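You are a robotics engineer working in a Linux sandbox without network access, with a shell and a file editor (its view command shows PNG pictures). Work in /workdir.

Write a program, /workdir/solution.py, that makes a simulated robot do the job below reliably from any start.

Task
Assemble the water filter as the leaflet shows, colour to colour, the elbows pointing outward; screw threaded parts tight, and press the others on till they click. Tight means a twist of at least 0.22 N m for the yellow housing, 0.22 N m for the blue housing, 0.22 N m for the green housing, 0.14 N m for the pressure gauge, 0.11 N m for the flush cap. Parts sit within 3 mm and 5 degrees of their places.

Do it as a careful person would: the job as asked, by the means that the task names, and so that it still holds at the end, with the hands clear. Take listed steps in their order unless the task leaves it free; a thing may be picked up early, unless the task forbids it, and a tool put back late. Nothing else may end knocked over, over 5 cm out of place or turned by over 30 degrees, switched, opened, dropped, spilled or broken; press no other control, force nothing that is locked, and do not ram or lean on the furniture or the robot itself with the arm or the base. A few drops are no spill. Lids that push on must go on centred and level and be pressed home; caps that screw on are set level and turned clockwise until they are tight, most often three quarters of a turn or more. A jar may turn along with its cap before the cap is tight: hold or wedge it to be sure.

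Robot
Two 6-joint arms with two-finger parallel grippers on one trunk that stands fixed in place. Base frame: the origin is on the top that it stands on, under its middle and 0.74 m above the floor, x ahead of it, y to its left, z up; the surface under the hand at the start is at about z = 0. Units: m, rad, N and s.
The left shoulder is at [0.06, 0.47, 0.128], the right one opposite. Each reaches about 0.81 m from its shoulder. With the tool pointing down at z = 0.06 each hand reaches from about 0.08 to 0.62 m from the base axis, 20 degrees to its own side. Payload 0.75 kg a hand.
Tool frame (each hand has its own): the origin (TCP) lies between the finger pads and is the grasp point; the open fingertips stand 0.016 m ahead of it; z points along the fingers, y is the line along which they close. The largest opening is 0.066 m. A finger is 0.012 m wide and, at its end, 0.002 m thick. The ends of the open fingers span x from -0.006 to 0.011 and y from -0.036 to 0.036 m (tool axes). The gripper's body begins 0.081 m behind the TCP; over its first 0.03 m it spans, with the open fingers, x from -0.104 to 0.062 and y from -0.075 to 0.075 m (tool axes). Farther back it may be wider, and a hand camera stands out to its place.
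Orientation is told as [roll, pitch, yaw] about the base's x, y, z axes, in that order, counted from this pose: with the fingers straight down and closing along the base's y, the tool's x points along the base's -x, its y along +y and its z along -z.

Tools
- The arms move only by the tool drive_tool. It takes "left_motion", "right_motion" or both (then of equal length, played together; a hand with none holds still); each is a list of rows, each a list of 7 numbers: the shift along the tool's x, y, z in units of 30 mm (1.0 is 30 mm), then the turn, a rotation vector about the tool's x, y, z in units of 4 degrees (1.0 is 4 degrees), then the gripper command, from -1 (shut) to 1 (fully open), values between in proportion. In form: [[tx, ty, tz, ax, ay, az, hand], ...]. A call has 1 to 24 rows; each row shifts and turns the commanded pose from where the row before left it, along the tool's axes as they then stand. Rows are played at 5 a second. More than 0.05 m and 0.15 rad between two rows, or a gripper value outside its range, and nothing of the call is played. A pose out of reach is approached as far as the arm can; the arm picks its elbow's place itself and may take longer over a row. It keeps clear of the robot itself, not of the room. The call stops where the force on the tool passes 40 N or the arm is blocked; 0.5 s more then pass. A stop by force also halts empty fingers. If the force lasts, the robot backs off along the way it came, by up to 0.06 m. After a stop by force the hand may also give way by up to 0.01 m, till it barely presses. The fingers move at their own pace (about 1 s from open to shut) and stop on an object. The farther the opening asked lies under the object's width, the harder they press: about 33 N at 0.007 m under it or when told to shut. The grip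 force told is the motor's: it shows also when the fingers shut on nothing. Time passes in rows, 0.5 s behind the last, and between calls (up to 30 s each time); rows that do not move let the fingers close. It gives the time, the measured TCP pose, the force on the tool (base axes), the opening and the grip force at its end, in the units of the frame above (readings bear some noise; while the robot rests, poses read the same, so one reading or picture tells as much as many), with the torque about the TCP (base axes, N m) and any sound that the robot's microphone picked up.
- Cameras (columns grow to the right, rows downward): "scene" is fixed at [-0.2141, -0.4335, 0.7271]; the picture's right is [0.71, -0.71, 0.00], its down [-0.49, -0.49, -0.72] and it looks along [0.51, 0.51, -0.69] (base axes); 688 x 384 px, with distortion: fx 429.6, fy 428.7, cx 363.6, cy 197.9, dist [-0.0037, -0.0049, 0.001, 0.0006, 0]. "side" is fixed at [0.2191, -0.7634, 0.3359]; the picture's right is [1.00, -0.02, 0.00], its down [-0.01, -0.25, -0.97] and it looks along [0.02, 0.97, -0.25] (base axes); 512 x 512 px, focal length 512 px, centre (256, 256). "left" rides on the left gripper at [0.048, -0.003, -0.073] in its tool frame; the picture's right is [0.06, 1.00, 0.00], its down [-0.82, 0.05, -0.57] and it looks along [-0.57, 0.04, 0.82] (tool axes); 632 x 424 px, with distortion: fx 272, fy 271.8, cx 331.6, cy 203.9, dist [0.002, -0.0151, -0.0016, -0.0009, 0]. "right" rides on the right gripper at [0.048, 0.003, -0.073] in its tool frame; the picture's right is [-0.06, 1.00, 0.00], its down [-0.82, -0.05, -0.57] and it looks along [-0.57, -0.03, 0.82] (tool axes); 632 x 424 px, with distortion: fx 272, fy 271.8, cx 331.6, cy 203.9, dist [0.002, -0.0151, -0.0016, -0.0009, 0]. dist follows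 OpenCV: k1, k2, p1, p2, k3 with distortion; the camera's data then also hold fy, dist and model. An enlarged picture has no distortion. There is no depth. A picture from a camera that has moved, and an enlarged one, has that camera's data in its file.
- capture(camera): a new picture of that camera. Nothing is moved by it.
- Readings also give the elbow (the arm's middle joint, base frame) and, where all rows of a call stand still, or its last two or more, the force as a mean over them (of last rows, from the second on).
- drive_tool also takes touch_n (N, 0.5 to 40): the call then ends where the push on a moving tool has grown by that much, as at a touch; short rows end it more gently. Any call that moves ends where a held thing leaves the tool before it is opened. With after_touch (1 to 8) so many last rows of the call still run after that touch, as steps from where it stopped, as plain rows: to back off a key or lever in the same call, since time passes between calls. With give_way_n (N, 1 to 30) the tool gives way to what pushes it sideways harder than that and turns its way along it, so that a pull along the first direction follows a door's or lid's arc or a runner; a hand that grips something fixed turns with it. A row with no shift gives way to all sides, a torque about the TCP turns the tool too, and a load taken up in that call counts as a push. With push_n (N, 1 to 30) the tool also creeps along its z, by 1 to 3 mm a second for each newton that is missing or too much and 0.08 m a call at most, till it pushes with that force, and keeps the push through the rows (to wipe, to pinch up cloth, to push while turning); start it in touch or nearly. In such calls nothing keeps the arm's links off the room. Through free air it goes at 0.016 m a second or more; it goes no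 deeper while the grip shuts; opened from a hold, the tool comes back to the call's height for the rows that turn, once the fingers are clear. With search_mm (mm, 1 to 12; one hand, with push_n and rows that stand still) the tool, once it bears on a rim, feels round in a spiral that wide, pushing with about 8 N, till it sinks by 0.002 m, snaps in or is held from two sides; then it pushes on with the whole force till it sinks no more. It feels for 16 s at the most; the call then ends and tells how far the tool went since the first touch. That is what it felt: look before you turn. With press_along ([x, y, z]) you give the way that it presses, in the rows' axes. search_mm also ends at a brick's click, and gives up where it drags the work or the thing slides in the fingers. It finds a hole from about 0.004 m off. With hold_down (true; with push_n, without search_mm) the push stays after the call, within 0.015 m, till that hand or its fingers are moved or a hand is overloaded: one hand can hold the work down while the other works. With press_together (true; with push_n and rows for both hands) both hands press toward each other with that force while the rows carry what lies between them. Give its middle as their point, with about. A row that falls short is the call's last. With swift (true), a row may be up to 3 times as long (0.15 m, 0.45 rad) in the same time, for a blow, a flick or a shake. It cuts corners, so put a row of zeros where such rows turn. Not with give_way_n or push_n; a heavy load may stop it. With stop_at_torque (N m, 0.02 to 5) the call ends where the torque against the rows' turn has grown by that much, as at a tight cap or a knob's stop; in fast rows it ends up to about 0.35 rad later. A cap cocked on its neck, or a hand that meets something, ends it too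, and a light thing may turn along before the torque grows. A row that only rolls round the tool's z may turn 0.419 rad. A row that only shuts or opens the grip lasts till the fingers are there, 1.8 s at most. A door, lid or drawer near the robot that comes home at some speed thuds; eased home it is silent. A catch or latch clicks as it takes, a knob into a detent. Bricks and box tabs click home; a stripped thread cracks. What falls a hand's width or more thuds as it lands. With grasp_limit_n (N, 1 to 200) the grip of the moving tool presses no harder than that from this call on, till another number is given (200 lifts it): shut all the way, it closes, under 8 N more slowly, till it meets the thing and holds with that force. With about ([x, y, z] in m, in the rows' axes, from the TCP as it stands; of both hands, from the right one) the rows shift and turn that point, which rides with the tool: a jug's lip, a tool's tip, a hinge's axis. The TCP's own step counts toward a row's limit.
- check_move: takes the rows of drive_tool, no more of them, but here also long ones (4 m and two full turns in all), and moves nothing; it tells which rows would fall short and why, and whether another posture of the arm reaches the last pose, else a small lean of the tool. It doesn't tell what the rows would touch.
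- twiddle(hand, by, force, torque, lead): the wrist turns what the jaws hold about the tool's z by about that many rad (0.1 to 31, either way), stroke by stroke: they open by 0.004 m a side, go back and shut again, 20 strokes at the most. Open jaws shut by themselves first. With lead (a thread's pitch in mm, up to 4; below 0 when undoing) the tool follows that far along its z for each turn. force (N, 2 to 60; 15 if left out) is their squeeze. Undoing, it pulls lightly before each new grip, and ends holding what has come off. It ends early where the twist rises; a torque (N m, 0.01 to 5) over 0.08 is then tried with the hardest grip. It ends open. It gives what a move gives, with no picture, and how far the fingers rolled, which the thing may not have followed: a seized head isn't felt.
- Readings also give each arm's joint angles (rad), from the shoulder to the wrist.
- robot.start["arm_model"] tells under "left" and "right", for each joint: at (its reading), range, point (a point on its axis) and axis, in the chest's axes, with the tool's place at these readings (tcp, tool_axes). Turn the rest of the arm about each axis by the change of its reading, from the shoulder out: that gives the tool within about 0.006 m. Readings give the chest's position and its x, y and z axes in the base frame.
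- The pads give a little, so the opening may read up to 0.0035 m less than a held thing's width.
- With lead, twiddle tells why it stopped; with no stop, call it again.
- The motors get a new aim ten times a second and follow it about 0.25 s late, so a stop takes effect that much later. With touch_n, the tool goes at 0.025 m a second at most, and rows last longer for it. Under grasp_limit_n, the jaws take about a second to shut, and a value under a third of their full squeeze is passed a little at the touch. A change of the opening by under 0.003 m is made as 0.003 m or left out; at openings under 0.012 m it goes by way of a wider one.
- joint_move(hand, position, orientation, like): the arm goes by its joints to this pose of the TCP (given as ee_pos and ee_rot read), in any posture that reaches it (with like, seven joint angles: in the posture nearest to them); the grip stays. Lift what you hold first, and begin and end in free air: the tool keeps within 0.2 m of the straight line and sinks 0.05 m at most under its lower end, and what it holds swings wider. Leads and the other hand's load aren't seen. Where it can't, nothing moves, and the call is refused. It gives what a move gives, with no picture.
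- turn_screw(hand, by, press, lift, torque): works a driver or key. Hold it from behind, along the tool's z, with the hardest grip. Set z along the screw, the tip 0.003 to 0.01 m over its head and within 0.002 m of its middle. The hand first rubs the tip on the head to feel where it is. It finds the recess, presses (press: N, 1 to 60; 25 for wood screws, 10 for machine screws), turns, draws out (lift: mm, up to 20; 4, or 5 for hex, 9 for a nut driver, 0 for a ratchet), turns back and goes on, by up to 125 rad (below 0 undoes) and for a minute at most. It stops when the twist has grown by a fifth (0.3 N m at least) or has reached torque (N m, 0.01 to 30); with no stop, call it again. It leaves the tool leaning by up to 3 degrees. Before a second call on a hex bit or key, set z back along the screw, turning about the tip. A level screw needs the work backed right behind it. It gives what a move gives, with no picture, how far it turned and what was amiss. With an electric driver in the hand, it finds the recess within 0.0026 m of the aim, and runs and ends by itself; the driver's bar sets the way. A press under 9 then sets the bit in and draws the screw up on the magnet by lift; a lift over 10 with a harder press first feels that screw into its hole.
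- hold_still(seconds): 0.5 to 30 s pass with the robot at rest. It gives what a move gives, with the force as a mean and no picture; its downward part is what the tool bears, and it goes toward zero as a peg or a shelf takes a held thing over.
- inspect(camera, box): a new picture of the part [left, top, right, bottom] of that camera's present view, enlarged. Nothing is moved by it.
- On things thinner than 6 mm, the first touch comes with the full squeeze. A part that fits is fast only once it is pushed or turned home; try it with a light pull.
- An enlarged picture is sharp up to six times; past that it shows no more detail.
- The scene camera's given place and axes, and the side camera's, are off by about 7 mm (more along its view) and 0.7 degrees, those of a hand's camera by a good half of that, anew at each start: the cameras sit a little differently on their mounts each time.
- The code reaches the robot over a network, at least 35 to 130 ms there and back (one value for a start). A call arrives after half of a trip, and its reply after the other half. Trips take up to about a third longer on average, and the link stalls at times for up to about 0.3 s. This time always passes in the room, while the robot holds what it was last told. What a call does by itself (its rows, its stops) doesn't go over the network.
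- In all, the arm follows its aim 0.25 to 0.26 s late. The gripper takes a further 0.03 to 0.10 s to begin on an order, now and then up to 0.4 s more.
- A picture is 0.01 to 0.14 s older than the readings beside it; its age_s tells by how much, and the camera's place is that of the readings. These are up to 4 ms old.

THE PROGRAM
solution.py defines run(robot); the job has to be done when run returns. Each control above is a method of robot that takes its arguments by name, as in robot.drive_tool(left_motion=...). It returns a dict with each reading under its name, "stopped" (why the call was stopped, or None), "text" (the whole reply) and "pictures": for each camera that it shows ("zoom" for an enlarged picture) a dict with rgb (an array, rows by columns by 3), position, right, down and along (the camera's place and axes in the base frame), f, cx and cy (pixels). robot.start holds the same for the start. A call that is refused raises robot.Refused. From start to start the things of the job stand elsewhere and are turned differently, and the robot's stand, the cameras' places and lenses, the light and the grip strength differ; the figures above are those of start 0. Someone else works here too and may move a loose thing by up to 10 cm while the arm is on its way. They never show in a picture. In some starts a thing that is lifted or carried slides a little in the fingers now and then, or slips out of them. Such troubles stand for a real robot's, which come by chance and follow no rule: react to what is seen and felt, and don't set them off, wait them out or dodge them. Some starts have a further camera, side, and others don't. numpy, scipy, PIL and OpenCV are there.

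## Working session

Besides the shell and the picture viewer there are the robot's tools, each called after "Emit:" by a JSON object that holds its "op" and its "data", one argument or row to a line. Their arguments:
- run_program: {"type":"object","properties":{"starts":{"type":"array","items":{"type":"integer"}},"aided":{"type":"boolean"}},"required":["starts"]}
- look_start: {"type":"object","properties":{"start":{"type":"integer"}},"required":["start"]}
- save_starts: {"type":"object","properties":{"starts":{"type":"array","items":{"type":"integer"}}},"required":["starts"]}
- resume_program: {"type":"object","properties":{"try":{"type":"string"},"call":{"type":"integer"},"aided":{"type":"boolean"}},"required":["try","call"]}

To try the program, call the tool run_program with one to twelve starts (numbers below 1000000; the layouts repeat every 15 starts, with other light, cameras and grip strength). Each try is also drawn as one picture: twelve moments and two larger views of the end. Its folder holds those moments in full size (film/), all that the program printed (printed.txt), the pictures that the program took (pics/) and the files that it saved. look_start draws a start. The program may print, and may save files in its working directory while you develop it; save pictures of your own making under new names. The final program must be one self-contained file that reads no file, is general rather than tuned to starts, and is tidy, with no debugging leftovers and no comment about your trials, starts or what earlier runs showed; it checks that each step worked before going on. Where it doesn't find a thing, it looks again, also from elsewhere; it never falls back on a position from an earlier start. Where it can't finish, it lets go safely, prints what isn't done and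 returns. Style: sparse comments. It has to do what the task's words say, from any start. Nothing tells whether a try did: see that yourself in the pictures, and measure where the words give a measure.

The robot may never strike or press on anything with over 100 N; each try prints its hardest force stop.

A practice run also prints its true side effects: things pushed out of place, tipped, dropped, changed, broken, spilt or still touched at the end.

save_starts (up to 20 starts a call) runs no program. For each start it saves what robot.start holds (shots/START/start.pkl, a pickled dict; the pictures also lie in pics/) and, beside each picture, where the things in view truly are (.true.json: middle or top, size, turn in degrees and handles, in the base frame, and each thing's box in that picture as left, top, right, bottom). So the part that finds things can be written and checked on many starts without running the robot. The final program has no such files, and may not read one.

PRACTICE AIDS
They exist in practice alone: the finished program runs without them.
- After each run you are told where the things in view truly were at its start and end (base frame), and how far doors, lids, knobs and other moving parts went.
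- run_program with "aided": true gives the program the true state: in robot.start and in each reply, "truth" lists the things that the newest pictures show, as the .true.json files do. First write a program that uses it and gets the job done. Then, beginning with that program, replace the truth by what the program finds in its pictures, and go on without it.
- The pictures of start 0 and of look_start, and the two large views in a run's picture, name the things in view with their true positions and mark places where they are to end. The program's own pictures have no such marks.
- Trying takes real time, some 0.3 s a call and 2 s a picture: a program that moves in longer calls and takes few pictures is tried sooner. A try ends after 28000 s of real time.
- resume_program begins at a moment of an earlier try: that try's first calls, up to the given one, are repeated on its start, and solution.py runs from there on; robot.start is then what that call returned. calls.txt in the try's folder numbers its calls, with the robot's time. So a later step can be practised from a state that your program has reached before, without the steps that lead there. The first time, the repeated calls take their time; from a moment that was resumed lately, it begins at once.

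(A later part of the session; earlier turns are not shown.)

```bash
cd /workdir && cat src/80_job.py src/90_run.py
```

```text
class Job:
    PITCH = 0.002

    def __init__(self, robot):
        self.seats = leaflet_steps()
        self.bench = Bench(robot, [seat.name for seat in self.seats])
        self.arm = self.part = self.grip = self.tried = None

    def holding(self):
        width, opening = self.part.shape.width, self.arm.opening
        if self.part.across:
            return 0.6 * min(width, self.part.across) < opening < self.part.opening - 0.005
        return max(0.4 * width, width - 0.006) < opening < width + 0.004

    def see(self, spread=0.005, rise=0.0015):
        """Measures the part where it stands."""
        part, view = self.part, self.bench.picture(self.arm, self.part)
        tilt = 0.1 if part.shape is RING and part.pose.tilt > 0.1 else 1e-4
        spreads = [spread, spread, rise, tilt, tilt, 0.2 if part.shape.period or part.fallen else 1e-4]
        steps = (0, -1.8 * spread, 1.8 * spread)
        fit = best_fit(view, part.shape, part.pose, spreads, [(x, y, 0, 0, 0, 0) for x in steps for y in steps], pivot=part.middle)
        log('   see', fit.pose.minus(part.pose) * 1000, fit.count, fit.share); dbg(view, part, fit.pose, 'see')
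        if fit.count < 15 or fit.share < 0.25:
            raise Trouble('it is not where it was')
        part.pose = fit.pose

    def see_in_hand(self, seat=None):
        """Measures the part in the fingers and, if it is near, the seat."""
        arm, shape = self.arm, self.part.shape
        if not self.holding():
            raise Trouble('it is not in the fingers')
        view, tool = self.bench.picture(arm, self.part), arm.tool
        spreads = np.array([0.003, 0.0007, 0.003, min(0.008, shape.sway), shape.sway, 0.1 if shape.period > np.pi else 1e-4])
        slides = [np.r_[tool.R @ (x, 0, z), tool.R @ Y * sway * shape.sway]
                  for z in (0, 0.004, 0.008) for x, sway in ((0, 0), (0.004, 0), (-0.004, 0), (0, 1.5), (0, -1.5))]
        held = Fit(view, shape, tool @ self.grip, spreads * [0.3, 1, 0.3, 1, 0.4, 1], (5, 3, 2), tool(PAD), tool.R)
        slid = best_fit(view, shape, tool @ self.grip, spreads, slides, pivot=tool(PAD), axes=tool.R)
        fit = slid if slid.count > 1.15 * held.count + 5 else held
        log('   in hand', (tool.inv @ fit.pose).minus(self.grip) * 1000, fit.count, fit.share, held.count, slid.count)
        if fit.count < 12 or fit.share < 0.2:
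            dbg(view, self.part, fit.pose, 'lost')
            if seat:
                raise Trouble('it has slid in the fingers')
            return
        self.grip = tool.inv @ fit.pose
        dbg(view, self.part, fit.pose, 'hand', tp=tool.p, tR=tool.R)
        if seat:
            view.hide(fit.pose(shape.skin))
            self.see_seat(view, seat)

    def see_seat(self, view, seat):
        """Measures the hand against the manifold, or against the housing that bears the seat."""
        arm, tool, base = self.arm, self.arm.tool, seat.base and seat.base.part
        hide_fingers(view, arm)
        for other in self.bench.parts:
            if other.pose and other is not self.part and other.shape is not RING and not base:
                view.hide(other.pose(other.shape.skin))
        looks, pose = (base.shape, base.pose) if base else (lambda eye: DISCS, self.bench.manifold)
        mark = Fit(view, looks, pose, [0.002, 0.002, 0.0002 if base else 0.002] + [0.003] * 3, (6, 3, 2), tool.p)
        log('   fix', (pose @ mark.pose.inv @ tool).minus(tool) * 1000, mark.count, mark.share)
        if mark.share < 0.2 and mark.wanted > 30:
            raise Trouble('its seat is not where it was')
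        if mark.count >= 15:
            arm.fix = (pose @ mark.pose.inv @ tool).minus(arm.chain.pose(arm.q + arm.offsets))
        if base: dbg(view, base, mark.pose, 'base')

    def clear_of(self, pose, hand):
        """The lift that takes the fingers off the part."""
        return Z * (pose(self.part.shape.hull)[:, 2].max() + 0.025 - (pose @ hand)(PAD)[2])

    def grip_pose(self, hand):
        """The tool's pose for a grip, kept from digging into what the part lies on."""
        tool = self.part.pose @ hand
        lowest = tool(hand_points(self.part.opening)[-8:])[:, 2].min()
        return tool if self.bench.on_rack(self.part.pose) else tool.moved(Z * max(0, self.part.floor - lowest))

    def close_on(self, hand):
        """Brings the open fingers down round the part and shuts them."""
        arm, part = self.arm, self.part
        arm.width, up = part.opening, self.clear_of(part.pose, hand)
        for _ in range(3):
            hover = (part.pose @ hand).moved(up)
            self.bench.travel(arm, arm.within_reach(hover, hover(PAD)) or hover)
            self.see()
            if norm((part.pose @ hand)(PAD) + up - arm.tool(PAD)) < 0.006:
                break
        short = Z * part.straight
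        arm.lower(self.grip_pose(hand).moved(short), PAD, 0.002)
        self.see(0.002)
        if norm(self.grip_pose(hand)(PAD) + short - arm.tool(PAD)) > 0.0018:
            arm.lower(self.grip_pose(hand).moved(short), PAD, 0.0012)
        if short.any():
            arm.sink(PAD, self.grip_pose(hand)(PAD)[2])
        log('   at grip', (self.grip_pose(hand)(PAD) - arm.tool(PAD)) * 1000)
        arm.jaws(0)
        found = hand.inv.nudged((arm.tool.inv @ part.pose).minus(hand.inv) * [1, 0, 1, 0, 1, part.shape.period > np.pi])
        log('   shut', arm.opening * 1000, found.minus(hand.inv) * 1000)
        self.grip = found
        if not self.holding():
            raise Trouble('the fingers missed it')

    def take(self, leg):
        self.bench.use(leg.arm)
        self.arm, self.tried, self.part.across = leg.arm, self.part.pose @ leg.hand, leg.width
        self.arm.fix = np.zeros(6)
        self.close_on(leg.hand)
        if not self.part.threaded:
            self.arm.move(self.arm.tool.moved(Z * 0.02), 0.01)
            self.see_in_hand()
        self.tried = None

    def at(self, target, rise=0.0):
        return target.moved(Z * rise) @ self.grip.inv

    def carry(self, target, rise):
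        goal = self.at(target, rise)
        self.bench.travel(self.arm, self.arm.within_reach(goal, goal(self.grip.p)) or goal, [self.part], self.grip(self.part.shape.skin))

    def let_go(self, pose):
        arm, shape = self.arm, self.part.shape
        arm.relax()
        arm.jaws(0.014 if shape is RING else self.part.opening)
        self.part.pose, self.grip = pose, None
        arm.move(arm.tool.moved(self.clear_of(pose, pose.inv @ arm.tool)), 0.012)

    def set_down(self, target):
        self.carry(target, 0.02)
        self.see_in_hand()
        self.arm.move(self.at(target, -0.002), 0.004, touching=True)
        self.let_go(target.nudged((self.arm.tool @ self.grip).minus(target) * [1, 1, 0, 0, 0, 1]))

    def height(self, target):
        return self.arm.tool(self.grip.p)[2] - target.p[2]

    def enter(self, seat, target):
        """Lowers the part onto its pin or neck; gives the place to aim at."""
        arm, sleeved = self.arm, seat.passing > seat.entry
        self.carry(target, seat.passing + 0.02)
        self.see_in_hand(seat)
        if sleeved:
            above = self.at(target, seat.passing + 0.006)
            arm.move(arm.within_reach(above, above(self.grip.p)) or above, 0.005)
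            arm.move(self.at(target, seat.passing - 0.012), 0.004, touching=True)
            if self.height(target) > seat.passing - 0.005:
                raise Trouble('it does not go over the cartridge')
        for attempt in range(8):
            aim = target.moved(heading(attempt * 2.4) * 0.001 * (attempt > 1))
            arm.move(self.at(aim, seat.entry + 0.012), 0.008)
            self.see_in_hand(seat)
            if self.part.shape is RING:
                if arm.lower(self.at(target, NECK + 0.002 + max(0, TIP - self.grip.p[2])), self.grip.p):
                    return target
                continue
            arm.lower(self.at(aim, seat.entry + (0.008 if sleeved else 0.003)), self.grip.p)
            arm.move(self.at(aim, seat.entry - 0.003), 0.002, touching=True, rest=1)
            first = self.height(target)
            log('   touch', (arm.tool(self.grip.p) - target.p) * 1000, arm.force, tr(self.part.name))
            if sleeved:
                return aim
            arm.push(arm.joints_for(self.at(aim, seat.entry - 0.009)), self.grip.p, 2)
            log('   probe', (arm.tool(self.grip.p) - target.p) * 1000, arm.force, tr(self.part.name))
            if self.height(target) < min(first - 0.002, seat.entry - 0.0058) and norm((arm.tool(self.grip.p) - aim.p)[:2]) < 0.0035:
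                return aim
        raise Trouble('it does not go on')

    def bear_down(self, goal, point, pushes, steer=0.0):
        """Presses a point of the tool down with each force and sideways shift in turn, until the click."""
        arm, drift = self.arm, np.zeros(3)
        out = unit((goal.p - arm.chain.shoulder) * [1, 1, 0])
        for force, ahead, aside in pushes:
            if 'snap' in arm.heard:
                break
            try:
                arm.push(arm.joints_for(goal.moved(drift + ahead * out + aside * np.cross(Z, out))), point, force)
            except Trouble:
                break
            miss = goal(point) - arm.tool(point)
            if 'snap' not in arm.heard and (norm(miss[:2]) > 0.007 or miss[2] > 0.008):
                raise Trouble('it slides off its pin')
            drift += steer * miss * [1, 1, 0]
            log('   push', force, ahead, aside, (arm.tool(point) - goal(point)) * 1000, arm.force, arm.heard, tr(self.part.name))

    def press(self, seat, aim, leg):
        """Presses the part home in the fingers or, if need be, with the shut fingertips on its top."""
        arm, shape, ahead = self.arm, self.part.shape, 0.013 * leg.lean
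        pushes = [(force, ahead, 0) for force in (4, 9, 14, 19, 24, 28) if not shape.period]
        if seat.entry > 0.015:
            pushes += [(30, *shift) for shift in ((0.003, 0), (-0.003, 0), (0.006, 0), (-0.006, 0), (0, 0.008), (0, -0.008), (0, 0))]
        self.bear_down(self.at(aim, 0.002), self.grip.p, pushes)
        R = arm.tool.R
        self.let_go(aim)
        if 'snap' not in arm.heard:
            self.align(aim, leg.hand)
            if self.part.pose.p[2] - aim.p[2] > seat.entry - 0.003:
                raise Trouble('it has not gone onto its pin')
            arm.jaws(0, 15)
            corner = Z * TIP + X * 0.004 * (leg.lean > 0)
            top = Pose(aim.p + Z * (shape.height + 0.001), R) @ Pose(-corner)
            arm.lower(top.moved(Z * 0.006), corner, 0.001)
            self.bear_down(top, corner, [(force, ahead, 0) for force in (4, 8, 12, 16, 20, 24, 28, 32)], 0.7)
            arm.relax()
            arm.move(top.moved(Z * 0.01))
            arm.jaws(shape.opening)
        if 'snap' not in arm.heard:
            raise Trouble('it does not click')
        if abs(self.see_seated(aim)[5]) > 0.08:
            raise Trouble('it has clicked on askew')

    def align(self, home, hand):
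        """Turns a part on its pin until it points the right way; once clicked on it no longer turns."""
        arm = self.arm
        for _ in range(5):
            error = self.see_seated(home)[5]
            if abs(error) < 0.03:
                return
            arm.lower(self.part.pose @ hand, PAD, 0.001)
            arm.jaws(0, 15)
            if not self.holding():
                raise Trouble('it is not on its pin')
            self.turn(arm.tool, home.p, error, touching=True, rest=1)
            self.let_go(self.part.pose)
        raise Trouble('it does not point the right way')

    def seat_ring(self, home):
        """A ring that hangs on its neck is pushed in at its low side and down at its high side."""
        arm = self.arm
        for _ in range(4):
            off = self.see_seated(home)
            if off[2] < 0.0028 and self.part.pose.tilt < 0.13:
                return
            low, planner = unit(self.part.pose.R[:, 2] * [1, 1, 0]), Planner(self.bench, self.part)
            tips = min((Pose(home.p + Z * 0.025, tool_axes(bearing(low) + side)) @ Pose(-Z * TIP) for side in (np.pi / 2, -np.pi / 2)),
                       key=lambda tool: planner.cost(arm, tool))
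            arm.jaws(0, 15)
            beside = 0.035 + max(0.004, norm(off[:2]))
            for out, stroke in ((beside, [(beside, 0.022), (0.028, 0.0235), (0.034, 0.022)]), (-0.026, [(-0.026, 0.021)])):
                self.bench.travel(arm, tips.moved(low * out))
                arm.lower(tips.moved(low * out - Z * 0.005), Z * TIP, 0.001)
                for reach, depth in (*stroke, (out, 0)):
                    arm.move(tips.moved(low * reach - Z * depth), 0.004, touching=True)
            arm.jaws(0.04)
        raise Trouble('it hangs on the neck')

    def turn(self, start, centre, angle, force=0, **options):
        """Turns the hand clockwise from a pose about an upright axis, following the thread; False at a stop."""
        parts = np.linspace(0, angle, 2 + int(abs(angle) / 0.12))[1:]
        way = [start.spun(centre, -Z * part).moved(-Z * max(part, 0) * self.PITCH / (2 * np.pi)) for part in parts]
        way = map(self.arm.joints_for, way)
        return self.arm.follow([q + force * self.arm.give(q, PAD) for q in way], **options)

    def tighten(self, centre, twist):
        """Winds the wrist up in small steps with the hardest grip; True once the part bears the twist."""
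        arm = self.arm
        arm.jaws(0)
        start, lead = arm.tool, arm.aim - arm.q
        for angle in np.arange(1, 11) * 0.015:
            arm.command([arm.joints_for(start.spun(centre, -Z * angle)) + lead], rest=1)
            log('   tighten', angle, arm.twist, (arm.tool.minus(start)[5] + angle) * 1000)
            if arm.twist > twist and arm.tool.minus(start)[5] + angle > 0.025:
                return True
        return False

    def screw(self, seat, aim, lean):
        arm, part, home = self.arm, self.part, self.bench.manifold @ seat.local
        yaw, length = Planner(self.bench, part).stroke(arm, home, lean)
        hand, rise = part.shape.hand(yaw, lean), np.clip(self.height(home), 0, seat.entry)
        start, tight = self.at(aim, rise), False
        log('   stroke', yaw, length)
        for _ in range(int(40 / max(length, 0.7))):
            part.threaded, part.pose = True, home.moved(Z * rise)
            arm.jaws(0, 0.5 / part.shape.width)
            if not self.holding():
                raise Trouble('the fingers missed it')
            self.grip = arm.tool.inv @ part.pose
            free = self.turn(start, home.p, length, 3, touching=True, stop_at_torque=0.18)
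            log('   turned', free, arm.twist, (arm.tool(self.grip.p) - home.p) * 1000, tr(part.name))
            tight = (not free or arm.twist > 0.2) and self.tighten(home.p, 0.15 + 1.5 * seat.twist)
            if tight:
                break
            rise = np.clip(self.height(home), 0, rise)
            arm.relax()
            arm.jaws(part.shape.opening)
            start = home.moved(Z * rise) @ hand
            done = (bearing(start.R[:, 1]) - bearing(arm.tool.R[:, 1]) + 0.3) % (2 * np.pi) - 0.3
            self.turn(start.spun(home.p, -Z * done), home.p, -done)
            arm.lower(start, PAD, 0.001, 0.006)
        self.let_go(home)
        rise = self.see_seated(home, 0.003)[2]
        part.threaded = rise < seat.entry - 0.002
        if not tight or rise > 0.0035:
            raise Trouble('it does not screw down tight')

    def see_seated(self, home, expected=np.inf):
        """Measures how far the part is off its place; also from elsewhere if that is unclear or higher than expected."""
        arm, part, bench, found = self.arm, self.part, self.bench, []
        tilt = 0.15 if part.shape is RING else 1e-4
        spreads = [0.0006 + 0.01 * tilt] * 2 + [0.004, tilt, tilt, 0.2 if part.shape.period else 1e-4]
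        hung = [np.r_[0.004 * low + 0.007 * Z, 0.3 * np.cross(Z, low)] for low in (X, Y, -X, -Y)]
        hung.append(np.r_[part.pose.p - home.p, np.cross(Z, part.pose.R[:, 2])])
        starts = [np.zeros(6)] + (hung if part.shape is RING else [np.r_[0.006 * Z, 0, 0, 0]])
        for sight in (None, (0, 0.3), (1.2, 0.2), (-1.2, 0.2)):
            view = bench.look(arm, part.middle, *sight, home.p[2] + part.shape.height + 0.04) if sight else bench.picture(arm)
            fit = view and best_fit(view, part.shape, home, spreads, starts, pivot=home(part.shape.middle))
            if fit: log('   seated', fit.pose.minus(home) * 1000, fit.count, fit.share, tr(part.name)); dbg(view, part, fit.pose, 'seated')
            if fit and fit.count >= 25 and fit.share >= (0.45 if part.shape is RING else 0.22):
                found.append(fit.pose.minus(home))
                if found[0][2] < expected:
                    break
        if not found:
            raise Trouble('it is not on its seat')
        part.pose = home.nudged(np.median(found, 0))
        return part.pose.minus(home)

    def fetch(self, seat):
        """Gets the part into a grip that suits its seat, standing it up or handing it over on the table if need be."""
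        for _ in range(7):
            leg = Planner(self.bench, self.part).plan(seat)
            self.take(leg)
            if leg.final:
                return leg
            self.set_down(leg.target)
        raise Trouble('no hand gets it to its seat')

    def caught_on(self, part):
        """The seat whose neck a loose ring has fallen over, if any."""
        local = self.bench.manifold.inv(part.pose.p)
        return next((seat for seat in self.seats if part.shape is RING and seat.name == part.name and norm((local - seat.local.p)[:2]) < 0.018), None)

    def fit(self, seat):
        home = self.bench.manifold @ seat.local
        loose = [part for part in self.bench.parts if part.name == seat.name and part.pose and not part.seat]
        if not loose:
            raise Trouble('it was not found')
        self.part = part = min(loose, key=lambda p: (self.caught_on(p) not in (seat, None), norm(p.pose.p - home.p)))
        if self.caught_on(part) is seat:
            self.arm = min(self.bench.arms, key=lambda arm: norm(arm.chain.shoulder - home.p))
            self.bench.use(self.arm)
            self.see_seat(self.bench.look(self.arm, home.p, 0, 0, 0.1) or self.bench.picture(self.arm), seat)
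            self.seat_ring(home)
        else:
            leg = self.fetch(seat)
            self.arm.heard, home = '', leg.target
            aim = home if part.threaded else self.enter(seat, home)
            if seat.twist:
                self.screw(seat, aim, leg.lean)
            elif part.shape is RING:
                self.let_go(aim)
                self.seat_ring(aim)
            else:
                self.press(seat, aim, leg)
        log('END', seat.label, tr(part.name))
        part.pose, part.seat, seat.part, self.part = home, seat, part, None

    def put_away(self):
        """Takes the part in the fingers back to the table."""
        arm, part = self.arm, self.part
        R = part.pose.R if part.fallen else np.eye(3)
        arm.move(arm.tool.moved(Z * 0.02), 0.005)
        part.pose = Pose(arm.tool(self.grip.p), R)
        cost, target = min(Planner(self.bench, part).resting_places(arm, self.grip.inv, R), key=first_item, default=(np.inf, None))
        if cost == np.inf:
            raise Trouble('no room to put it down')
        self.set_down(target)

    def free_hand(self):
        """Lets go after trouble. Where it happened is avoided from then on, and a part on the table is to be found anew."""
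        if self.part and self.arm:
            self.bench.mishaps.append((self.arm, self.tried or self.arm.tool))
            if self.grip and self.holding() and not self.part.threaded:
                self.put_away()
            else:
                self.arm.relax()
                self.arm.jaws(self.part.opening)
            self.bench.park(self.arm)
            if self.part.floor < 0.01:
                self.part.pose = None
        self.part = self.arm = self.grip = self.tried = None

    def work(self):
        """Does the steps in their order; after any trouble, or a shift of the manifold, all things are found anew."""
        unsure = not self.bench.surveyed
        for seat in self.seats:
            for _ in range(6):
                try:
                    if unsure:
                        self.free_hand()
                        self.bench.start_up()
                        self.bench.survey()
                    unsure = False
                    if not seat.part:
                        save((self, None)); log('STEP', seat.label)
                        self.fit(seat)
                        unsure = norm(self.arm.fix[:2]) > 0.0035
                    break
                except (Trouble, self.bench.robot.Refused) as trouble:
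                    log('TROUBLE', seat.label, trouble, tr(seat.name))
                    print(f'{seat.label}: {trouble}')
                    unsure = True
            else:
                return

    def finish(self):
        """Lets go, takes both hands clear and tells what is not done."""
        for step, *arguments in ((self.free_hand,), *((self.bench.park, arm) for arm in self.bench.arms)):
            try:
                step(*arguments)
            except (Trouble, self.bench.robot.Refused) as trouble:
                print(f'clearing the hands: {trouble}')
        left = [seat.label for seat in self.seats if not seat.part]
        print('Not done: ' + ', '.join(left) if left else 'The filter is assembled.')


def run(robot):
    job = Job(robot)
    try:
        job.work()
    finally:
        job.finish()
```

```bash
cd /workdir && cat src/55_survey.py src/60_bench.py
```

```text
class Survey:
    """Several views laid over each other on level planes, where a part shows as its cross-section."""
    CELL = 0.002
    XS, YS = np.arange(-0.02, 0.76, CELL), np.arange(-0.56, 0.62, CELL)
    GRID = lattice(XS, YS, [0]).reshape(len(XS), len(YS), 3)

    def __init__(self, views):
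        self.views = views

    def footprint(self, boxes, margin=0.0):
        cells = np.zeros(self.GRID.shape[:2], bool)
        for box in boxes:
            cells |= Space([], [box]).gaps(self.GRID.reshape(-1, 3) + Z * box[0].p[2]).reshape(cells.shape) < margin
        return cells

    def plane(self, colour, height):
        total, weights = 0, 1.0
        for view in self.views:
            corner = self.GRID[0, 0] + Z * height - view.pose.p
            H = view.pose.R.T @ np.array([Y * self.CELL, X * self.CELL, corner]).T
            H[:2] = view.focal[:, None] * H[:2] + view.centre[:, None] * H[2]
            layers = np.dstack([view.classes[colour], np.uint8(255 * (1 - view.hidden))])
            seen = cv2.warpPerspective(layers, H, self.GRID.shape[1::-1], flags=cv2.WARP_INVERSE_MAP | cv2.INTER_LINEAR)
            x, y = self.XS[:, None] - view.pose.p[0], self.YS - view.pose.p[1]
            ahead = x * view.pose.R[0, 2] + y * view.pose.R[1, 2] + corner[2] * view.pose.R[2, 2] > 0
            weight = ahead * (seen[..., 1] > 250) / (x ** 2 + y ** 2 + corner[2] ** 2) ** 2
            total, weights = total + weight * seen[..., 0], weights + weight
        return np.float32(total / weights / 255)

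    def matches(self, colour, heights, inside, span, yaws, cells):
        """The places and turns that fit a body's cross-sections, best first, with their scores."""
        planes = [self.plane(colour, height) for height in heights]
        steps = np.arange(-int(span / self.CELL) - 6, int(span / self.CELL) + 7) * self.CELL
        patch, scores = lattice(steps, steps, [0]).reshape(len(steps), -1, 3), []
        for yaw in yaws:
            cores = np.uint8([inside(patch @ turn(Z * yaw) + Z * height) for height in heights])
            gaps = np.array([cv2.distanceTransform(1 - core, cv2.DIST_L2, 3) for core in cores])
            rims = (gaps > 1.5) & (gaps < 5)
            kernels = np.float32(cores / cores.sum() - rims / rims.sum())
            scores.append(sum(cv2.filter2D(plane, -1, kernel) for plane, kernel in zip(planes, kernels)))
        score, which, found = np.max(scores, 0) * cells, np.argmax(scores, 0), []
        for _ in range(3):
            cell = np.unravel_index(score.argmax(), score.shape)
            found.append((float(score[cell]), Pose(self.GRID[cell], turn(Z * yaws[which[cell]]))))
            cv2.circle(score, (int(cell[1]), int(cell[0])), int(span / self.CELL), 0, -1)
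        return found

    def places(self, shape, rest, floor, cells):
        """Where a part may be resting in a given way."""
        def inside(points):
            local = rest.inv(points - Z * floor)
            return shape.contains(local) & ~(face_down & shape.contains(local - Z * 0.005))

        face_down = shape is GAUGE and rest.tilt > 3
        level = rest(shape.middle)[2] - 0.002 * face_down if rest.tilt else shape.level
        levels = level * (np.linspace(0.2, 1.8, 6) if shape is RING and rest.tilt else np.ones(1))
        span = max(shape.span, shape.height / 2 * np.sin(rest.tilt))
        found = self.matches(shape.colour, floor + levels, inside, span, shape.turns(rest, np.pi / 18), cells)
        return [(score, pose.moved(Z * floor), rest) for score, pose in found]


class Bench:
    """What is known of the work place, and the looking that keeps it so."""
    SIGHT = unit(np.array([0, -0.3, 1]))
    BEARINGS = [(0, 0.2, 0.26), (1.3, 0.1, 0.2), (0.6, 0.55, 0.18), (0, 0, 0.17), (-0.6, 0.55, 0.18), (-1.3, 0.1, 0.2), (-0.5, -0.2, 0.24)]
    SIGHTS = [(0.12, 0.12, 0, 0), (0.3, 0.2, 0, -0.2), (0.36, 0.02, 0, 0.1), (0.5, 0.14, 0, 0.1), (0.6, 0.05, 0.5, 0.5), (0.48, 0.36, 0, 0),
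              (0.36, 0.3, 1.2, 0), (0.26, 0.38, 0, -0.2), (0.12, 0.3, 0, -0.2), (0.2, 0.25, -1.2, 0)]
    SURROUNDINGS = [solid(Pose(Y * y), (-1, -0.2, 0), (1, 0.2, 0.2)) for y in (-0.77, 0.82)]

    def __init__(self, robot, names):
        self.robot = robot
        self.arms = [Arm(robot, side) for side in SIDES]
        for arm, partner in zip(self.arms, self.arms[::-1]):
            arm.partner = partner
        self.calibration = Calibration(self.arms)
        self.parts, self.leaflet, self.rack = [Part(name) for name in names], None, None
        self.rounds, self.surveyed, self.mishaps = -1, False, []

    @property
    def manifold(self):
        return self.calibration.manifold

    def body(self):
        """The mast and the arms' feet, with most of the margin that the robot keeps to them."""
        feet = [post(Pose(arm.chain.shoulder * [1, 1, 0]), radius, 0, top) for arm in self.arms for radius, top in ((0.098, 0.078), (0.058, 0.135))]
        return [post(Pose(X * 0.012, turn(-Y * 0.3)), 0.02, 0, 0.8), post(Pose(), 0.04, 0, 0.07), *feet]

    def deck(self):
        return solid(self.manifold, (-0.098, -0.152, 0), (0.046, 0.152, DECK))

    def shelf(self):
        return solid(self.rack, (-0.135, -0.026, 0), (0.135, 0.026, RACK))

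    def space(self, without=(), more=()):
        floors = [solid(Pose(), (-1, -1, -0.1), (1, 1, 0))]
        others = [*self.body(), *more]
        if not self.surveyed:
            others.append(solid(Pose(), (-1, -1, 0), (1, 1, 0.135)))
        if self.manifold:
            floors.append(self.deck())
            floors += [post(self.manifold @ Pose((*place, DECK)), 0.022, 0, NECK) for place in NECKS.values()]
            floors += [post(self.manifold @ Pose((*place, DECK)), 0.004, 0, 0.013) for place in PORTS.values()]
        if self.rack:
            floors.append(self.shelf())
        if self.leaflet:
            others.append(solid(self.leaflet @ Pose(R=turn(Y * np.pi / 6)), (0, -0.22, 0), (0.15, 0.22, 0.3)))
        for part in self.parts:
            if part.pose and part not in without:
                (floors if part.seat or part.shape is RING else others).extend(part.solids)
        return Space(floors, others)

    def on_rack(self, pose):
        return bool(self.rack) and pose.tilt < 0.2 and (np.abs(self.rack.inv(pose.p) - Z * RACK) < (0.14, 0.03, 0.012)).all()

    def travel(self, arm, goal, without=(), load=np.zeros((0, 3))):
        for _ in range(4):
            near = norm(goal.p - arm.tool.p) < 0.012 and norm(goal.R - arm.tool.R) < 0.1
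            arm.follow(arm.line(goal) if near else self.space(without).route(arm, goal, np.r_[load, hand_points(max(arm.width, arm.opening))]))
            if norm(goal.p - arm.tool.p) < 0.004:
                return
        if norm(goal.p - arm.tool.p) > 0.008:
            arm.start_over()
            raise Unreachable('the hand does not get there')

    def park(self, arm):
        home = Pose(arm.chain.shoulder + [0.24, 0.02 * arm.sign, 0.17], DOWN)
        if norm(home.p - arm.tool.p) > 0.03:
            self.travel(arm, home)

    def use(self, arm):
        self.park(arm.partner)

    def viewpoint(self, arm, target, yaw, lean, height):
        """A pose at about that height from which the hand's camera sees the target; yaw counts from the arm's direction."""
        R, space = tool_axes(bearing(target - arm.chain.shoulder) + yaw, lean), self.space(more=self.SURROUNDINGS)
        for raised in height + np.arange(0, 0.2, 0.02):
            sight = R @ arm.mount.R @ self.SIGHT
            camera = R @ arm.mount.p
            pose = arm.within_reach(Pose(target + sight * (raised + camera[2] - target[2]) / sight[2] - camera, R), target)
            if pose and arm.chain.stretch(arm.joints_for(pose)) > 0.11 and space.clearance(pose, hand_points(MAX_OPEN)) > 0.025:
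                return pose
        raise Unreachable('no room for the camera')

    def picture(self, arm, subject=None):
        """The fingers are masked, except where they serve as the backdrop of a coloured part between them."""
        view = View(self.robot.capture(camera=arm.side)['pictures'][arm.side], arm.white)
        view.pose = arm.tool @ arm.mount
        if not subject or subject.shape.colour in ('black', 'grey', 'plain'):
            hide_fingers(view, arm)
        return view

    def calibrate(self, arm, view, guess):
        balance_on_deck(view, guess)
        fit = Fit(view, lambda eye: DISCS, guess, [0.01] * 3 + [0.05] * 3, (10, 5, 2, 2), view.pose.p)
        if fit.count < 90 or fit.share < 0.5:
            return False
        arm.white, camera = view.white, fit.pose.inv @ view.pose
        self.calibration.add(arm, camera, fit.information)
        view.pose = self.manifold @ camera
        return True

    def look(self, arm, target, yaw, lean, height):
        """A picture of a place; None where the hand can't get in front of it."""
        try:
            self.travel(arm, self.viewpoint(arm, np.array(target), yaw * arm.sign, lean, height))
        except Unreachable:
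            return None
        return self.picture(arm)

    def overviews(self):
        for name in ('scene', 'side'):
            if name in self.robot.start['pictures']:
                yield View(self.robot.capture(camera=name)['pictures'][name])
        for arm in self.arms:
            for x, y in ((0.28, 0.03), (0.16, 0.1), (0.42, 0.1), (0.3, 0.22)):
                yield self.look(arm, (x, y * arm.sign, DECK), 0, 0, 0.27)
            self.park(arm)

    def start_up(self):
        if self.rounds >= 0:
            return
        for arm in self.arms:
            self.park(arm)
        found = next(filter(None, map(search_manifold, filter(None, self.overviews()))), None)
        if not found:
            raise Trouble('the manifold was not found')
        self.calibration.manifold = Pose(found.p * [1, 1, 0], turn(Z * bearing(found.R[:, 0])))
        for arm in self.arms:
            self.use(arm)
            known = 0
            for yaw, lean, height in self.BEARINGS * 2:
                view = known < len(self.BEARINGS) and self.look(arm, self.manifold((-0.03, 0.04 * arm.sign, DECK)), yaw, lean, height)
                guess = view and (self.manifold if known >= 2 else search_manifold(view))
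                known += bool(guess) and self.calibrate(arm, view, guess)
            if known < 4:
                raise Trouble(f'the {arm.side} camera does not make out the manifold')

    def survey(self):
        """Looks over the whole table with both hands and finds the loose parts anew."""
        for arm in self.arms:
            self.park(arm)
        self.rounds += 1
        views, self.surveyed = [], False
        for arm in self.arms:
            self.use(arm)
            arm.fix = np.zeros(6)
            for x, y, yaw, lean in self.SIGHTS:
                views.append(self.look(arm, (x, y * arm.sign, 0.03), yaw + 0.3 * np.sin(2.2 * self.rounds), lean, 0.25))
        survey = Survey([view for view in views if view])
        self.follow_manifold(survey)
        table = np.pad(~survey.footprint([*self.body(), self.deck()], 0.004)[12:-12, 12:-12], 12)
        self.find_leaflet(survey, table)
        if self.leaflet:
            table &= ~survey.footprint([solid(self.leaflet, (0, -0.215, 0), (0.3, 0.215, 0))], 0.004)
        self.find_standing(survey, table)
        self.surveyed = True
        for part, places in [(part, self.find_stray(part, survey, table)) for part in self.parts if not part.pose]:
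            best = (0.33, None)
            for _, spot, rest in places:
                if best[0] < 0.65:
                    best = max(best, self.study(part, spot, rest), key=first_item)
            part.pose = best[1]

    def follow_manifold(self, survey):
        """Finds the manifold anew and, if it has moved, takes the parts on it along."""
        def white(points):
            gaps = Space([], [self.deck(), *(post(self.manifold @ Pose((*place, 0)), 0.034, 0, DECK) for place in NECKS.values())])
            inside = gaps.gaps(self.manifold(points.reshape(-1, 3) - Z * 0.01)) < 0
            return (inside.sum(1) == 1).reshape(points.shape[:2])

        near = np.linalg.norm((survey.GRID - self.manifold.p)[..., :2], axis=-1) < 0.13
        rough = survey.matches('plain', [DECK], white, 0.19, bearing(self.manifold.R[:, 0]) + np.arange(-0.8, 0.81, 0.04), near)[0][1]
        trials = [[Fit(view, lambda eye: DISCS, guess, [0.006, 0.006, 1e-4, 1e-4, 1e-4, 0.04]) for view in survey.views]
                  for guess in (self.manifold, rough.moved(Z * self.manifold.p[2]))]
        fits = [fit for fit in max(trials, key=lambda fits: sum(fit.count for fit in fits)) if fit.count > 60 and fit.share > 0.3]
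        shift = np.median([fit.pose.minus(self.manifold) for fit in fits], 0) if len(fits) > 2 else np.zeros(6)
        log('manifold', shift * 1000, len(fits), rough.minus(self.manifold) * 1000)
        if norm(shift[:2]) + 0.12 * abs(shift[5]) > 0.0025:
            moved = self.manifold.nudged(shift) @ self.manifold.inv
            self.calibration.manifold = moved @ self.manifold
            for part in self.parts:
                if part.seat or part.threaded:
                    part.pose = moved @ part.pose

    def find_leaflet(self, survey, table):
        if not self.leaflet:
            score, foot = survey.matches('plain', [0.002], lambda points: (np.abs(points - X * 0.03) < (0.03, 0.21, 1)).all(-1), 0.23,
                                         np.arange(-0.6, 0.61, 0.03), table & (survey.GRID[..., 0] > self.manifold.p[0]))[0]
            log('leaflet', score, foot.p, bearing(foot.R[:, 0]))
            self.leaflet = foot if score > 0.25 else None

    def find_standing(self, survey, table):
        """Finds the parts as they were laid out; later on, forgets those that have left their places."""
        cells = table.copy()
        for part in self.parts:
            if part.seat or self.rounds and not part.pose:
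                continue
            shape, known = part.shape, part.pose
            near = np.linalg.norm((survey.GRID - known.p)[..., :2], axis=-1) < 0.007 if known else cells
            score, pose, _ = survey.places(shape, Pose(), part.floor if known else RACK * (shape is RING), near)[0]
            log('found', part.name, score, pose.p * 1000)
            part.pose = known or pose if score > (0.27 if shape is RING else 0.45) and (known or pose).tilt < 0.1 else None
            part.threaded &= bool(part.pose)
            if part.pose:
                cells &= ~survey.footprint(part.solids, 0.004)
        rings = np.array([part.pose.p for part in self.parts if part.shape is RING and part.pose and not part.seat])
        if not self.rounds and len(rings) > 1:
            middle = rings.mean(0)
            self.rack = Pose(middle * [1, 1, 0], turn(Z * bearing(np.linalg.svd(rings - middle)[2][0])))

    def find_stray(self, part, survey, table):
        """A part's likeliest places, in any posture, on the table, the rack, the manifold and the housings; it is put at the first."""
        shape = part.shape
        others = [other for other in self.parts if other.pose and (not other.seat or other.shape.colour == shape.colour and other.shape.height >= shape.height)]
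        free = ~survey.footprint([box for other in others if shape is not RING or other.shape.colour == 'black' for box in other.solids], 0.002)
        free &= ~survey.footprint(self.body(), 0.003 + shape.radius)
        tops = [self.deck(), *([self.shelf()] if self.rack else []), *(p.solids[0] for p in self.parts if p.seat and p.shape.height > 0.12)]
        built = [box for other in self.parts if other.seat and other.shape is not RING for box in other.solids]
        floors = [(0, table)]
        for frame, half, radius in tops:
            floor = frame.p[2] + half[2]
            taken = survey.footprint([box for box in built if box[0].p[2] > floor], 0.6 * shape.radius)
            floors.append((floor, survey.footprint([(frame, half, radius)]) & ~taken))
        floors += [(RACK, table)] * (shape is RING)
        found = [place for floor, cells in floors for rest in shape.rests for place in survey.places(shape, rest, floor, cells & free)]
        places = []
        for score, spot, rest in sorted(found, key=first_item, reverse=True):
            if score > (0.22 if shape is RING else 0.3) and all(norm(other.p - spot.p) > 0.02 for _, other, _ in places):
                log('stray', part.name, score, spot.p * 1000)
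                places.append((score, spot, rest))
                part.pose = part.pose or spot @ rest
        return places[:7]

    def study(self, part, spot, likely):
        """Makes out from close by how a part rests at a spot; gives how well that fits, and the pose."""
        shape, arm = part.shape, min(self.arms, key=lambda arm: norm(arm.chain.shoulder - spot.p))
        part.pose = spot @ likely
        self.use(arm)
        sights = ((0, 0.5), (1.4, 0.45), (2.4, 0.2), (0, -0.2), (-1.4, 0.45))
        views = [view for view in (self.look(arm, part.middle, yaw, lean, spot.p[2] + 0.07 + shape.height / 2) for yaw, lean in sights) if view]
        if len(views) < 2:
            return 0, None
        spread = [0.005, 0.005, 0.005, 0.2, 0.2, 1e-4] if shape is RING else [0.005, 0.005, 0.001, 1e-4, 1e-4, 0.25]
        trials = []
        for _ in range(2):
            guesses = [spot @ Pose(R=turn(Z * yaw)) @ rest for rest in shape.rests for yaw in shape.turns(rest, np.pi / 6)]
            trials += [[Fit(view, shape, guess, spread, (10, 5, 2), guess(shape.middle)) for view in views] for guess in guesses]
            fits = sorted(max(trials, key=lambda fits: sum(fit.count * fit.share for fit in fits)), key=lambda fit: -fit.count * fit.share)
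            spot = Pose((*fits[0].pose(shape.middle)[:2], spot.p[2]), turn(Z * bearing(fits[0].pose.R[:, 2])))
        log('study', [(f.count, round(f.share, 2)) for f in fits], fits and fits[0].pose(shape.middle) * 1000, fits and np.degrees(fits[0].pose.tilt), tr(part.name))
        dump('study%d' % SPY.n, views)
        witness = fits[len(fits) // 2 if shape is RING else 1]
        return witness.share * (witness.count >= 25), fits[0].pose
```

```bash
cd /workdir && cat src/40_parts.py src/50_space.py
```

```text
class Lathe:
    """A turned piece: (radius, height) corners in mm from foot to top, each with the colour of the face after it.

    flank: how far from its axis the eye has to be, per height, to make out its edges.
    """

    def __init__(self, corners, pose=Pose(), flank=0.0):
        self.flank = flank
        self.corners = np.array([c[:2] for c in corners]) / 1000
        self.colours, self.pose = [c[2] for c in corners], pose
        self.faces = unit(np.diff(self.corners, axis=0))
        self.normals = self.faces[:, ::-1] * [1, -1]

    def contains(self, points):
        local = self.pose.inv(points)
        radius, inside = np.hypot(local[..., 0], local[..., 1]), np.zeros(points.shape[:-1], bool)
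        for (r0, z0), (r1, z1) in zip(self.corners, self.corners[1:]):
            if z1 > z0:
                inside |= (local[..., 2] > z0) & (local[..., 2] <= z1) & (radius < r0 + (r1 - r0) * (local[..., 2] - z0) / (z1 - z0) - 3e-4)
        return inside & (local[..., 2] > self.corners[0, 1] + 3e-4) & (local[..., 2] < self.corners[-1, 1] - 3e-4)

    def edges(self, eye):
        eye, R = self.pose.inv(eye), self.pose.R.T
        usable = [c is not None and np.hypot(*eye[:2]) >= self.flank * abs(eye[2]) for c in self.colours]
        for i, (r, z) in enumerate(self.corners[1:-1]):
            count = int(np.clip(r * 6000, 28, 72))
            out = heading(np.arange(count) * 2 * np.pi / count)
            points = r * out + Z * z
            normals = [n[0] * out + n[1] * Z for n in self.normals[i:i + 2]]
            seen = [((eye - points) * n).sum(1) > 0 for n in normals]
            convex = self.faces[i + 1] @ self.normals[i] < -0.1
            for k in (0, 1):
                if usable[i + k]:
                    face = self.faces[i + k] * (1 - 2 * k)
                    other = self.colours[i + 1 - k]
                    rim = seen[k] & (~seen[1 - k] & convex | seen[1 - k] & (other != self.colours[i + k]) & (k == 0 or not usable[i]))
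                    yield self.pose(points[rim]), np.cross(Z, out[rim]) @ R, (face[0] * out[rim] + face[1] * Z) @ R, self.colours[i + k]
        for i, (nr, nz) in enumerate(self.normals):
            (r, z), length = self.corners[i], norm(self.corners[i + 1] - self.corners[i])
            cosine = (nr * r + nz * (z - eye[2])) / (nr * np.hypot(*eye[:2]) + 1e-12)
            if usable[i] and abs(cosine) < 1 and length > 0.0035:
                for out in heading(bearing(eye) + np.arccos(cosine) * np.array([1, -1])):
                    face = self.faces[i, 0] * out + self.faces[i, 1] * Z
                    points = r * out + Z * z + np.arange(0.001, length - 0.0005, 0.0015)[:, None] * face
                    yield self.pose(points), np.tile(face @ R, (len(points), 1)), np.tile((nr * out + nz * Z) @ R, (len(points), 1)), self.colours[i]


class Washer:
    def __init__(self, inner, outer, thickness, colour):
        self.radii, self.thickness, self.colour = (inner, outer), thickness, colour

    def contains(self, points):
        radius = np.hypot(points[..., 0], points[..., 1])
        return (radius > self.radii[0] + 3e-4) & (radius < self.radii[1] - 3e-4) & (np.abs(points[..., 2] - 0.002) < 0.001)

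    def edges(self, eye):
        out = heading(np.arange(72) * np.pi / 36)
        core, along = np.mean(self.radii) * out + Z * 0.002, np.cross(Z, out)
        for side in (1, -1):
            outward = side * unit(np.cross(along, eye - core))
            wide = np.sign((outward * out).sum(1))[:, None] * out * np.diff(self.radii)
            yield core + (wide + np.sign(outward[:, 2:]) * Z * self.thickness) / 2, along, outward, self.colour


class Block:
    """A box with rounded edges."""

    def __init__(self, centre, half, rounding, colour):
        self.centre, self.half, self.rounding, self.colour = np.array(centre), np.array(half), rounding, colour

    def contains(self, points):
        return np.linalg.norm(np.maximum(np.abs(points - self.centre) - self.half + self.rounding, 0), axis=-1) < self.rounding - 3e-4

    def edges(self, eye):
        core, axes = self.half - self.rounding, np.eye(3)
        for i in range(3):
            for a, b in ((a * axes[i - 1], b * axes[i - 2]) for a in (1, -1) for b in (1, -1)):
                corner = self.centre + (a + b) * core
                outward = unit(np.cross(axes[i], eye - corner))
                outward *= np.sign(outward @ (a + b))
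                if min(outward @ a, outward @ b) > 0:
                    points = corner + self.rounding * outward + np.arange(-core[i], core[i], 0.0012)[:, None] * axes[i]
                    yield points, np.tile(axes[i], (len(points), 1)), np.tile(outward, (len(points), 1)), self.colour


class Shape:
    """A part's looks and how it is held. Its origin is the middle of its foot; a spout or blade lies along x.

    level: the height of its most telling cross-section. sway: how far it may swing between the pads. ease: how far
    the hand may lean with it. falls: each way it can lie, as its tilt and the side that it tilts to, in degrees.
    rough: the depth of its flutes.
    """

    def __init__(self, pieces, colour, radius, height, level, hold, width=None, boxes=None, period=0, sway=0.06, ease=0.35, falls=(), rough=0.0):
        self.pieces, self.colour, self.radius, self.height, self.level, self.hold = pieces, colour, radius, height, level, hold
        self.width, self.period, self.sway, self.ease, self.rough = width or 2 * radius, period, sway, ease, rough
        self.opening = min(MAX_OPEN, self.width + 0.02)
        self.boxes = boxes or [((0, 0, 0), (0, 0, height), radius)]
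        self.skin = np.concatenate([circles(swell, np.linspace(low[2], high[2], 2 + int((high[2] - low[2]) / 0.025))) + (x, 0, 0)
                                    for low, high, swell in self.boxes for x in {low[0], high[0]}])
        self.span = np.hypot(*self.skin[:, :2].T).max()
        across = np.arange(-self.span, self.span, 0.001)
        cloud = lattice(across, across, np.arange(0.0005, height, 0.001))
        cloud = cloud[self.contains(cloud)]
        bulk = cloud[np.hypot(*cloud[:, :2].T) > 0.005, 2]
        self.hull, self.middle = cloud[ConvexHull(cloud).vertices], Z * (bulk.min() + bulk.max()) / 2
        self.rests = [Pose()] + [self.resting(turn(Y * tilt) @ turn(-Z * side)) for tilt, side in np.radians(falls)]

    def resting(self, R):
        """The pose with these axes that lies on a floor, its middle over the origin."""
        return Pose(-R @ self.middle * [1, 1, 0] + Z * (0.0005 - (self.hull @ R[2]).min()), R)

    def turns(self, rest, step):
        """The turns about the upright that make a resting part look different."""
        return np.arange(0, (2 * np.pi if np.sin(rest.tilt) > 0.1 else self.period or step) - 1e-6, step)

    def contains(self, points):
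        return np.any([piece.contains(points) for piece in self.pieces], axis=0)

    def __call__(self, eye):
        outline = Outline(self.rough)
        for piece in self.pieces:
            for points, along, outward, colour in piece.edges(eye):
                if len(points):
                    ray = points[:, None] + np.r_[1:12, 12:110:4][:, None] / 1000 * unit(eye - points)[:, None]
                    outline.add(points, along, outward, colour, keep=~self.contains(ray).any(1))
        return outline

    def hand(self, yaw, lean, aside=0.0):
        """The tool's pose, in the part's frame, for a grip."""
        return Pose(Z * self.hold + heading(yaw) * 0.003 * (lean < 0), tool_axes(yaw, lean)) @ Pose(Y * aside - PAD)


def cartridge(c):
    band = {'yellow': 'white', 'blue': 'black', 'green': None}[c]
    body = Lathe([(0, 0, c), (15.9, 0, c), (15.9, 20.5, band), (15.9, 39.7, c), (15.9, 69.8, band), (15.9, 86, c), (15.9, 95, c),
                  (12.8, 100, c), (0, 100, c)])
    return Shape([body], c, 0.016, 0.1, 0.093, 0.042, ease=0.1, falls=[(90, 0)])


def housing(c):
    cap = Lathe([(0, 99, c), (26.6, 99, c), (26.6, 111.3, c), (24.6, 115.8, c), (0, 115.8, c)])
    nipple = Lathe([(0, 116, None), (4, 116, 'white'), (4, 124.8, 'white'), (3, 125.8, 'white'), (0, 125.8, None)])
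    collar = Lathe([(0, 0, None), (26.8, 0, c), (26.8, 21, None), (0, 21, None)], flank=0.8)
    boxes = [((0, 0, 0), (0, 0, 0.116), 0.027), ((0, 0, 0.116), (0, 0, 0.126), 0.004)]
    return Shape([cap, nipple, collar], c, 0.027, 0.126, 0.11, 0.107, boxes=boxes, sway=0.004, ease=0.05, falls=[(90, 0)], rough=0.0004)


def elbow(c):
    spout = Lathe([(0, 9, c), (6.4, 9, c), (6.4, 20.3, None), (5.8, 20.3, 'white'), (5.8, 23.8, 'white'), (0, 23.8, None)],
                  Pose(Z * 0.027, turn(Y * np.pi / 2)))
    body = Lathe([(0, 0, c), (11.6, 0, c), (11.6, 17, c), (10.5, 17, c), (10.5, 33.8, c), (8.4, 37, c), (0, 37, c)])
    boxes = [((0, 0, 0), (0, 0, 0.037), 0.012), ((0.017, 0, 0.02), (0.017, 0, 0.034), 0.008)]
    return Shape([body, spout], c, 0.012, 0.037, 0.027, 0.025, 0.021, boxes, 2 * np.pi, 0.03, falls=[(95, 80), (95, -80), (180, 0)])


def knob(c, radius, bore, height, bevel, hold):
    body = Lathe([(0, 0, 'hole'), (bore, 0, c), (radius, 0, c), (radius, height - bevel, c), (radius - bevel, height, c), (0, height, c)])
    return Shape([body], c, radius / 1000, height / 1000, 0.77 * height / 1000, hold, sway=0.02, falls=[(90, 0), (180, 0)])


def gauge():
    body = Lathe([(0, 0, 'hole'), (4.8, 0, None), (12, 0, None), (12, 16.3, 'grey'), (20, 16.3, 'grey'), (20, 32, None), (18, 32, 'dial'), (0, 32, None)])
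    return Shape([body], 'plain', 0.02, 0.032, 0.0315, 0.024, sway=0.02, falls=[(64, 0), (90, 0), (180, 0)])


def tap():
    hub = Lathe([(0, 0, 'black'), (11.7, 0, 'black'), (11.7, 16.2, 'black'), (0, 16.2, None)])
    blade = Block((0, 0, 0.0231), (0.0197, 0.0058, 0.0069), 0.003, 'black')
    boxes = [((0, 0, 0), (0, 0, 0.017), 0.012), ((-0.015, 0, 0.017), (0.015, 0, 0.03), 0.006)]
    return Shape([hub, blade], 'black', 0.012, 0.03, 0.025, 0.0275, 0.012, boxes, np.pi, 0.03, falls=[(114, 90), (90, 69), (90, -69), (63, 0), (180, 0)])


RING = Shape([Washer(0.0221, 0.0274, 0.0031, 'black')], 'black', 0.0275, 0.004, 0.002, 0.0045, 0.005, falls=[(22, 0), (42, 0), (65, 0)])
GAUGE = gauge()
SHAPES = {'seal ring': RING, 'vent cap': knob('red', 8.7, 4, 17, 1.7, 0.0125), 'flush cap': knob('grey', 12.7, 5.1, 22, 3.2, 0.013),
          'pressure gauge': GAUGE, 'tap grip': tap(), 'orange elbow': elbow('orange'), 'teal elbow': elbow('teal')}
for _colour in NECKS:
    SHAPES[_colour + ' cartridge'], SHAPES[_colour + ' housing'] = cartridge(_colour), housing(_colour)


def snug(width):
    return min(MAX_OPEN, width + 0.013)


class Part:
    def __init__(self, name, pose=None):
        self.name, self.shape, self.pose = name, SHAPES[name], pose
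        self.seat, self.threaded, self.across = None, False, 0.0

    @property
    def fallen(self):
        return self.shape is not RING and self.pose.tilt > 0.5

    @property
    def opening(self):
        return snug(self.across) if self.across else self.shape.opening

    @property
    def straight(self):
        """How much of their way down the fingers have to go straight, for want of room beside them."""
        return 0.007 if self.shape is RING else 0.014 * (self.opening - (self.across or self.shape.width) < 0.016)

    @property
    def solids(self):
        return [solid(self.pose, *box) for box in self.shape.boxes]

    @property
    def middle(self):
        return self.pose(self.shape.middle)

    @property
    def floor(self):
        return self.pose(self.shape.hull)[:, 2].min() - 0.0005


def finger_points(opening):
    """Corners of both fingers in the tool's frame."""
    sections = [(0.0065, 0, 0.003, TIP + 0.0005), (0.018, 0.002, 0.017, -0.014), (0.03, 0.004, 0.026, -0.046), (0.025, 0.004, 0.028, -0.075)]
    one = np.array([(s * half, opening / 2 + y, z) for half, *ys, z in sections for y in ys for s in (1, -1)])
    return one, one * [1, -1, 1]


def hide_fingers(view, arm):
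    for finger in finger_points(arm.opening):
        for section in (0, 4, 8):
            view.hide(arm.tool(finger[section:section + 8]))


def solid(pose, low, high, radius=0.0):
    """A box between two corners, swollen sideways by a radius."""
    return pose @ Pose(np.add(low, high) / 2), np.subtract(high, low) / 2, radius


def post(pose, radius, low, high):
    return solid(pose, (0, 0, low), (0, 0, high), radius)


PALM = np.concatenate([lattice((-0.02, 0, 0.02), np.linspace(-0.076, 0.076, 15), [-0.081]),
                       lattice((-0.02, 0.02), (-0.076, -0.055, 0.055, 0.076), [-0.098]),
                       lattice((-0.035, 0.035), np.linspace(-0.035, 0.035, 5), [-0.094]),
                       lattice((0.04, 0.062), np.linspace(-0.02, 0.02, 4), (-0.074, -0.097)),
                       lattice(np.linspace(-0.117, -0.045, 7), (-0.026, -0.009, 0.009, 0.026), [-0.102]),
                       lattice([-0.12], (-0.026, 0, 0.026), (-0.125, -0.15)), circles(0.04, (-0.12, -0.15, -0.18, -0.21), 10)])


def hand_points(opening):
    """The hand's surface in the tool's frame; the last eight points are the fingertips."""
    sections = np.array([finger.reshape(4, 4, 3) for finger in finger_points(opening)]).transpose(1, 0, 2, 3).reshape(4, 8, 3)
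    edges = [np.linspace(sections[i], sections[i - 1], 3, endpoint=False).reshape(-1, 3) for i in (3, 2, 1)]
    return np.concatenate([PALM, *edges, sections[0]])


class Space:
    """Obstacles. Fingertips may come close to the first few, which things stand on."""

    def __init__(self, floors, others):
        frames, self.halves, self.radii = zip(*floors, *others)
        self.axes = np.concatenate([f.R for f in frames], 1)
        self.origins = np.concatenate([f.p @ f.R for f in frames])
        self.floors = len(floors)

    def gaps(self, points):
        x, y, z = (np.abs(points @ self.axes - self.origins).reshape(len(points), -1, 3) - self.halves).transpose(2, 0, 1)
        side = np.hypot(np.maximum(x, 0), np.maximum(y, 0)) + np.minimum(np.maximum(x, y), 0) - self.radii
        return np.hypot(np.maximum(side, 0), np.maximum(z, 0)) + np.minimum(np.maximum(side, z), 0)

    def clearance(self, tool, points):
        gaps = self.gaps(tool(points))
        gaps[-24:, :self.floors] += 0.012
        return gaps.min()

    def route(self, arm, goal, points):
        """Joint places to a pose by the lowest way that is clear."""
        def toward_home(pose, distance):
            return pose.moved(distance * unit(arm.chain.shoulder * [0, 1, 0] + 0.2 * X - pose.p * [1, 1, 0]))

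        start, best = arm.tool, (-1, None)
        ends = [self.clearance(pose, points) for pose in (start, goal)]
        for slant, level, back in lattice((0, 0.06), (0, 0.12, 0.17, 0.21, 0.25, 0.29, 0.33), (0, 0.08)):
            above = [toward_home(Pose((*end.p[:2], level), end.R), slant) for end in (start, goal)]
            first, last = [arm.within_reach(pose, pose.p) if level > end.p[2] else end for pose, end in zip(above, (start, goal))]
            if first is None or last is None:
                continue
            stops = [arm.joints_for(first), arm.joints_for(last)]
            if back:
                stops.insert(1, arm.joints_for(toward_home(arm.tool_at(np.mean(stops, 0)), back)))
            way = arm.line(first) if level > start.p[2] else []
            way += [q for a, b in zip([(way or [arm.q])[-1]] + stops[1:], stops[1:]) for q in arm.swing(a, b)]
            way += arm.line(goal, start=last) if level > goal.p[2] else []
            if min(arm.chain.slack(q) for q in way) < min(-0.09, arm.chain.slack(arm.q) - 0.03):
                continue
            poses = [arm.tool_at(q) for q in way]
            wanted = [min(0.022, *(gap + 0.25 * norm((pose.p - end.p)[:2]) - 0.002 for gap, end in zip(ends, (start, goal)))) for pose in poses]
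            spare = min(self.clearance(pose, points) - gap for pose, gap in zip(poses, wanted))
            if spare >= 0:
                return way
            best = max(best, (spare, way), key=first_item)
        if best[0] < -0.012:
            raise Unreachable('no clear way')
        return best[1]
```

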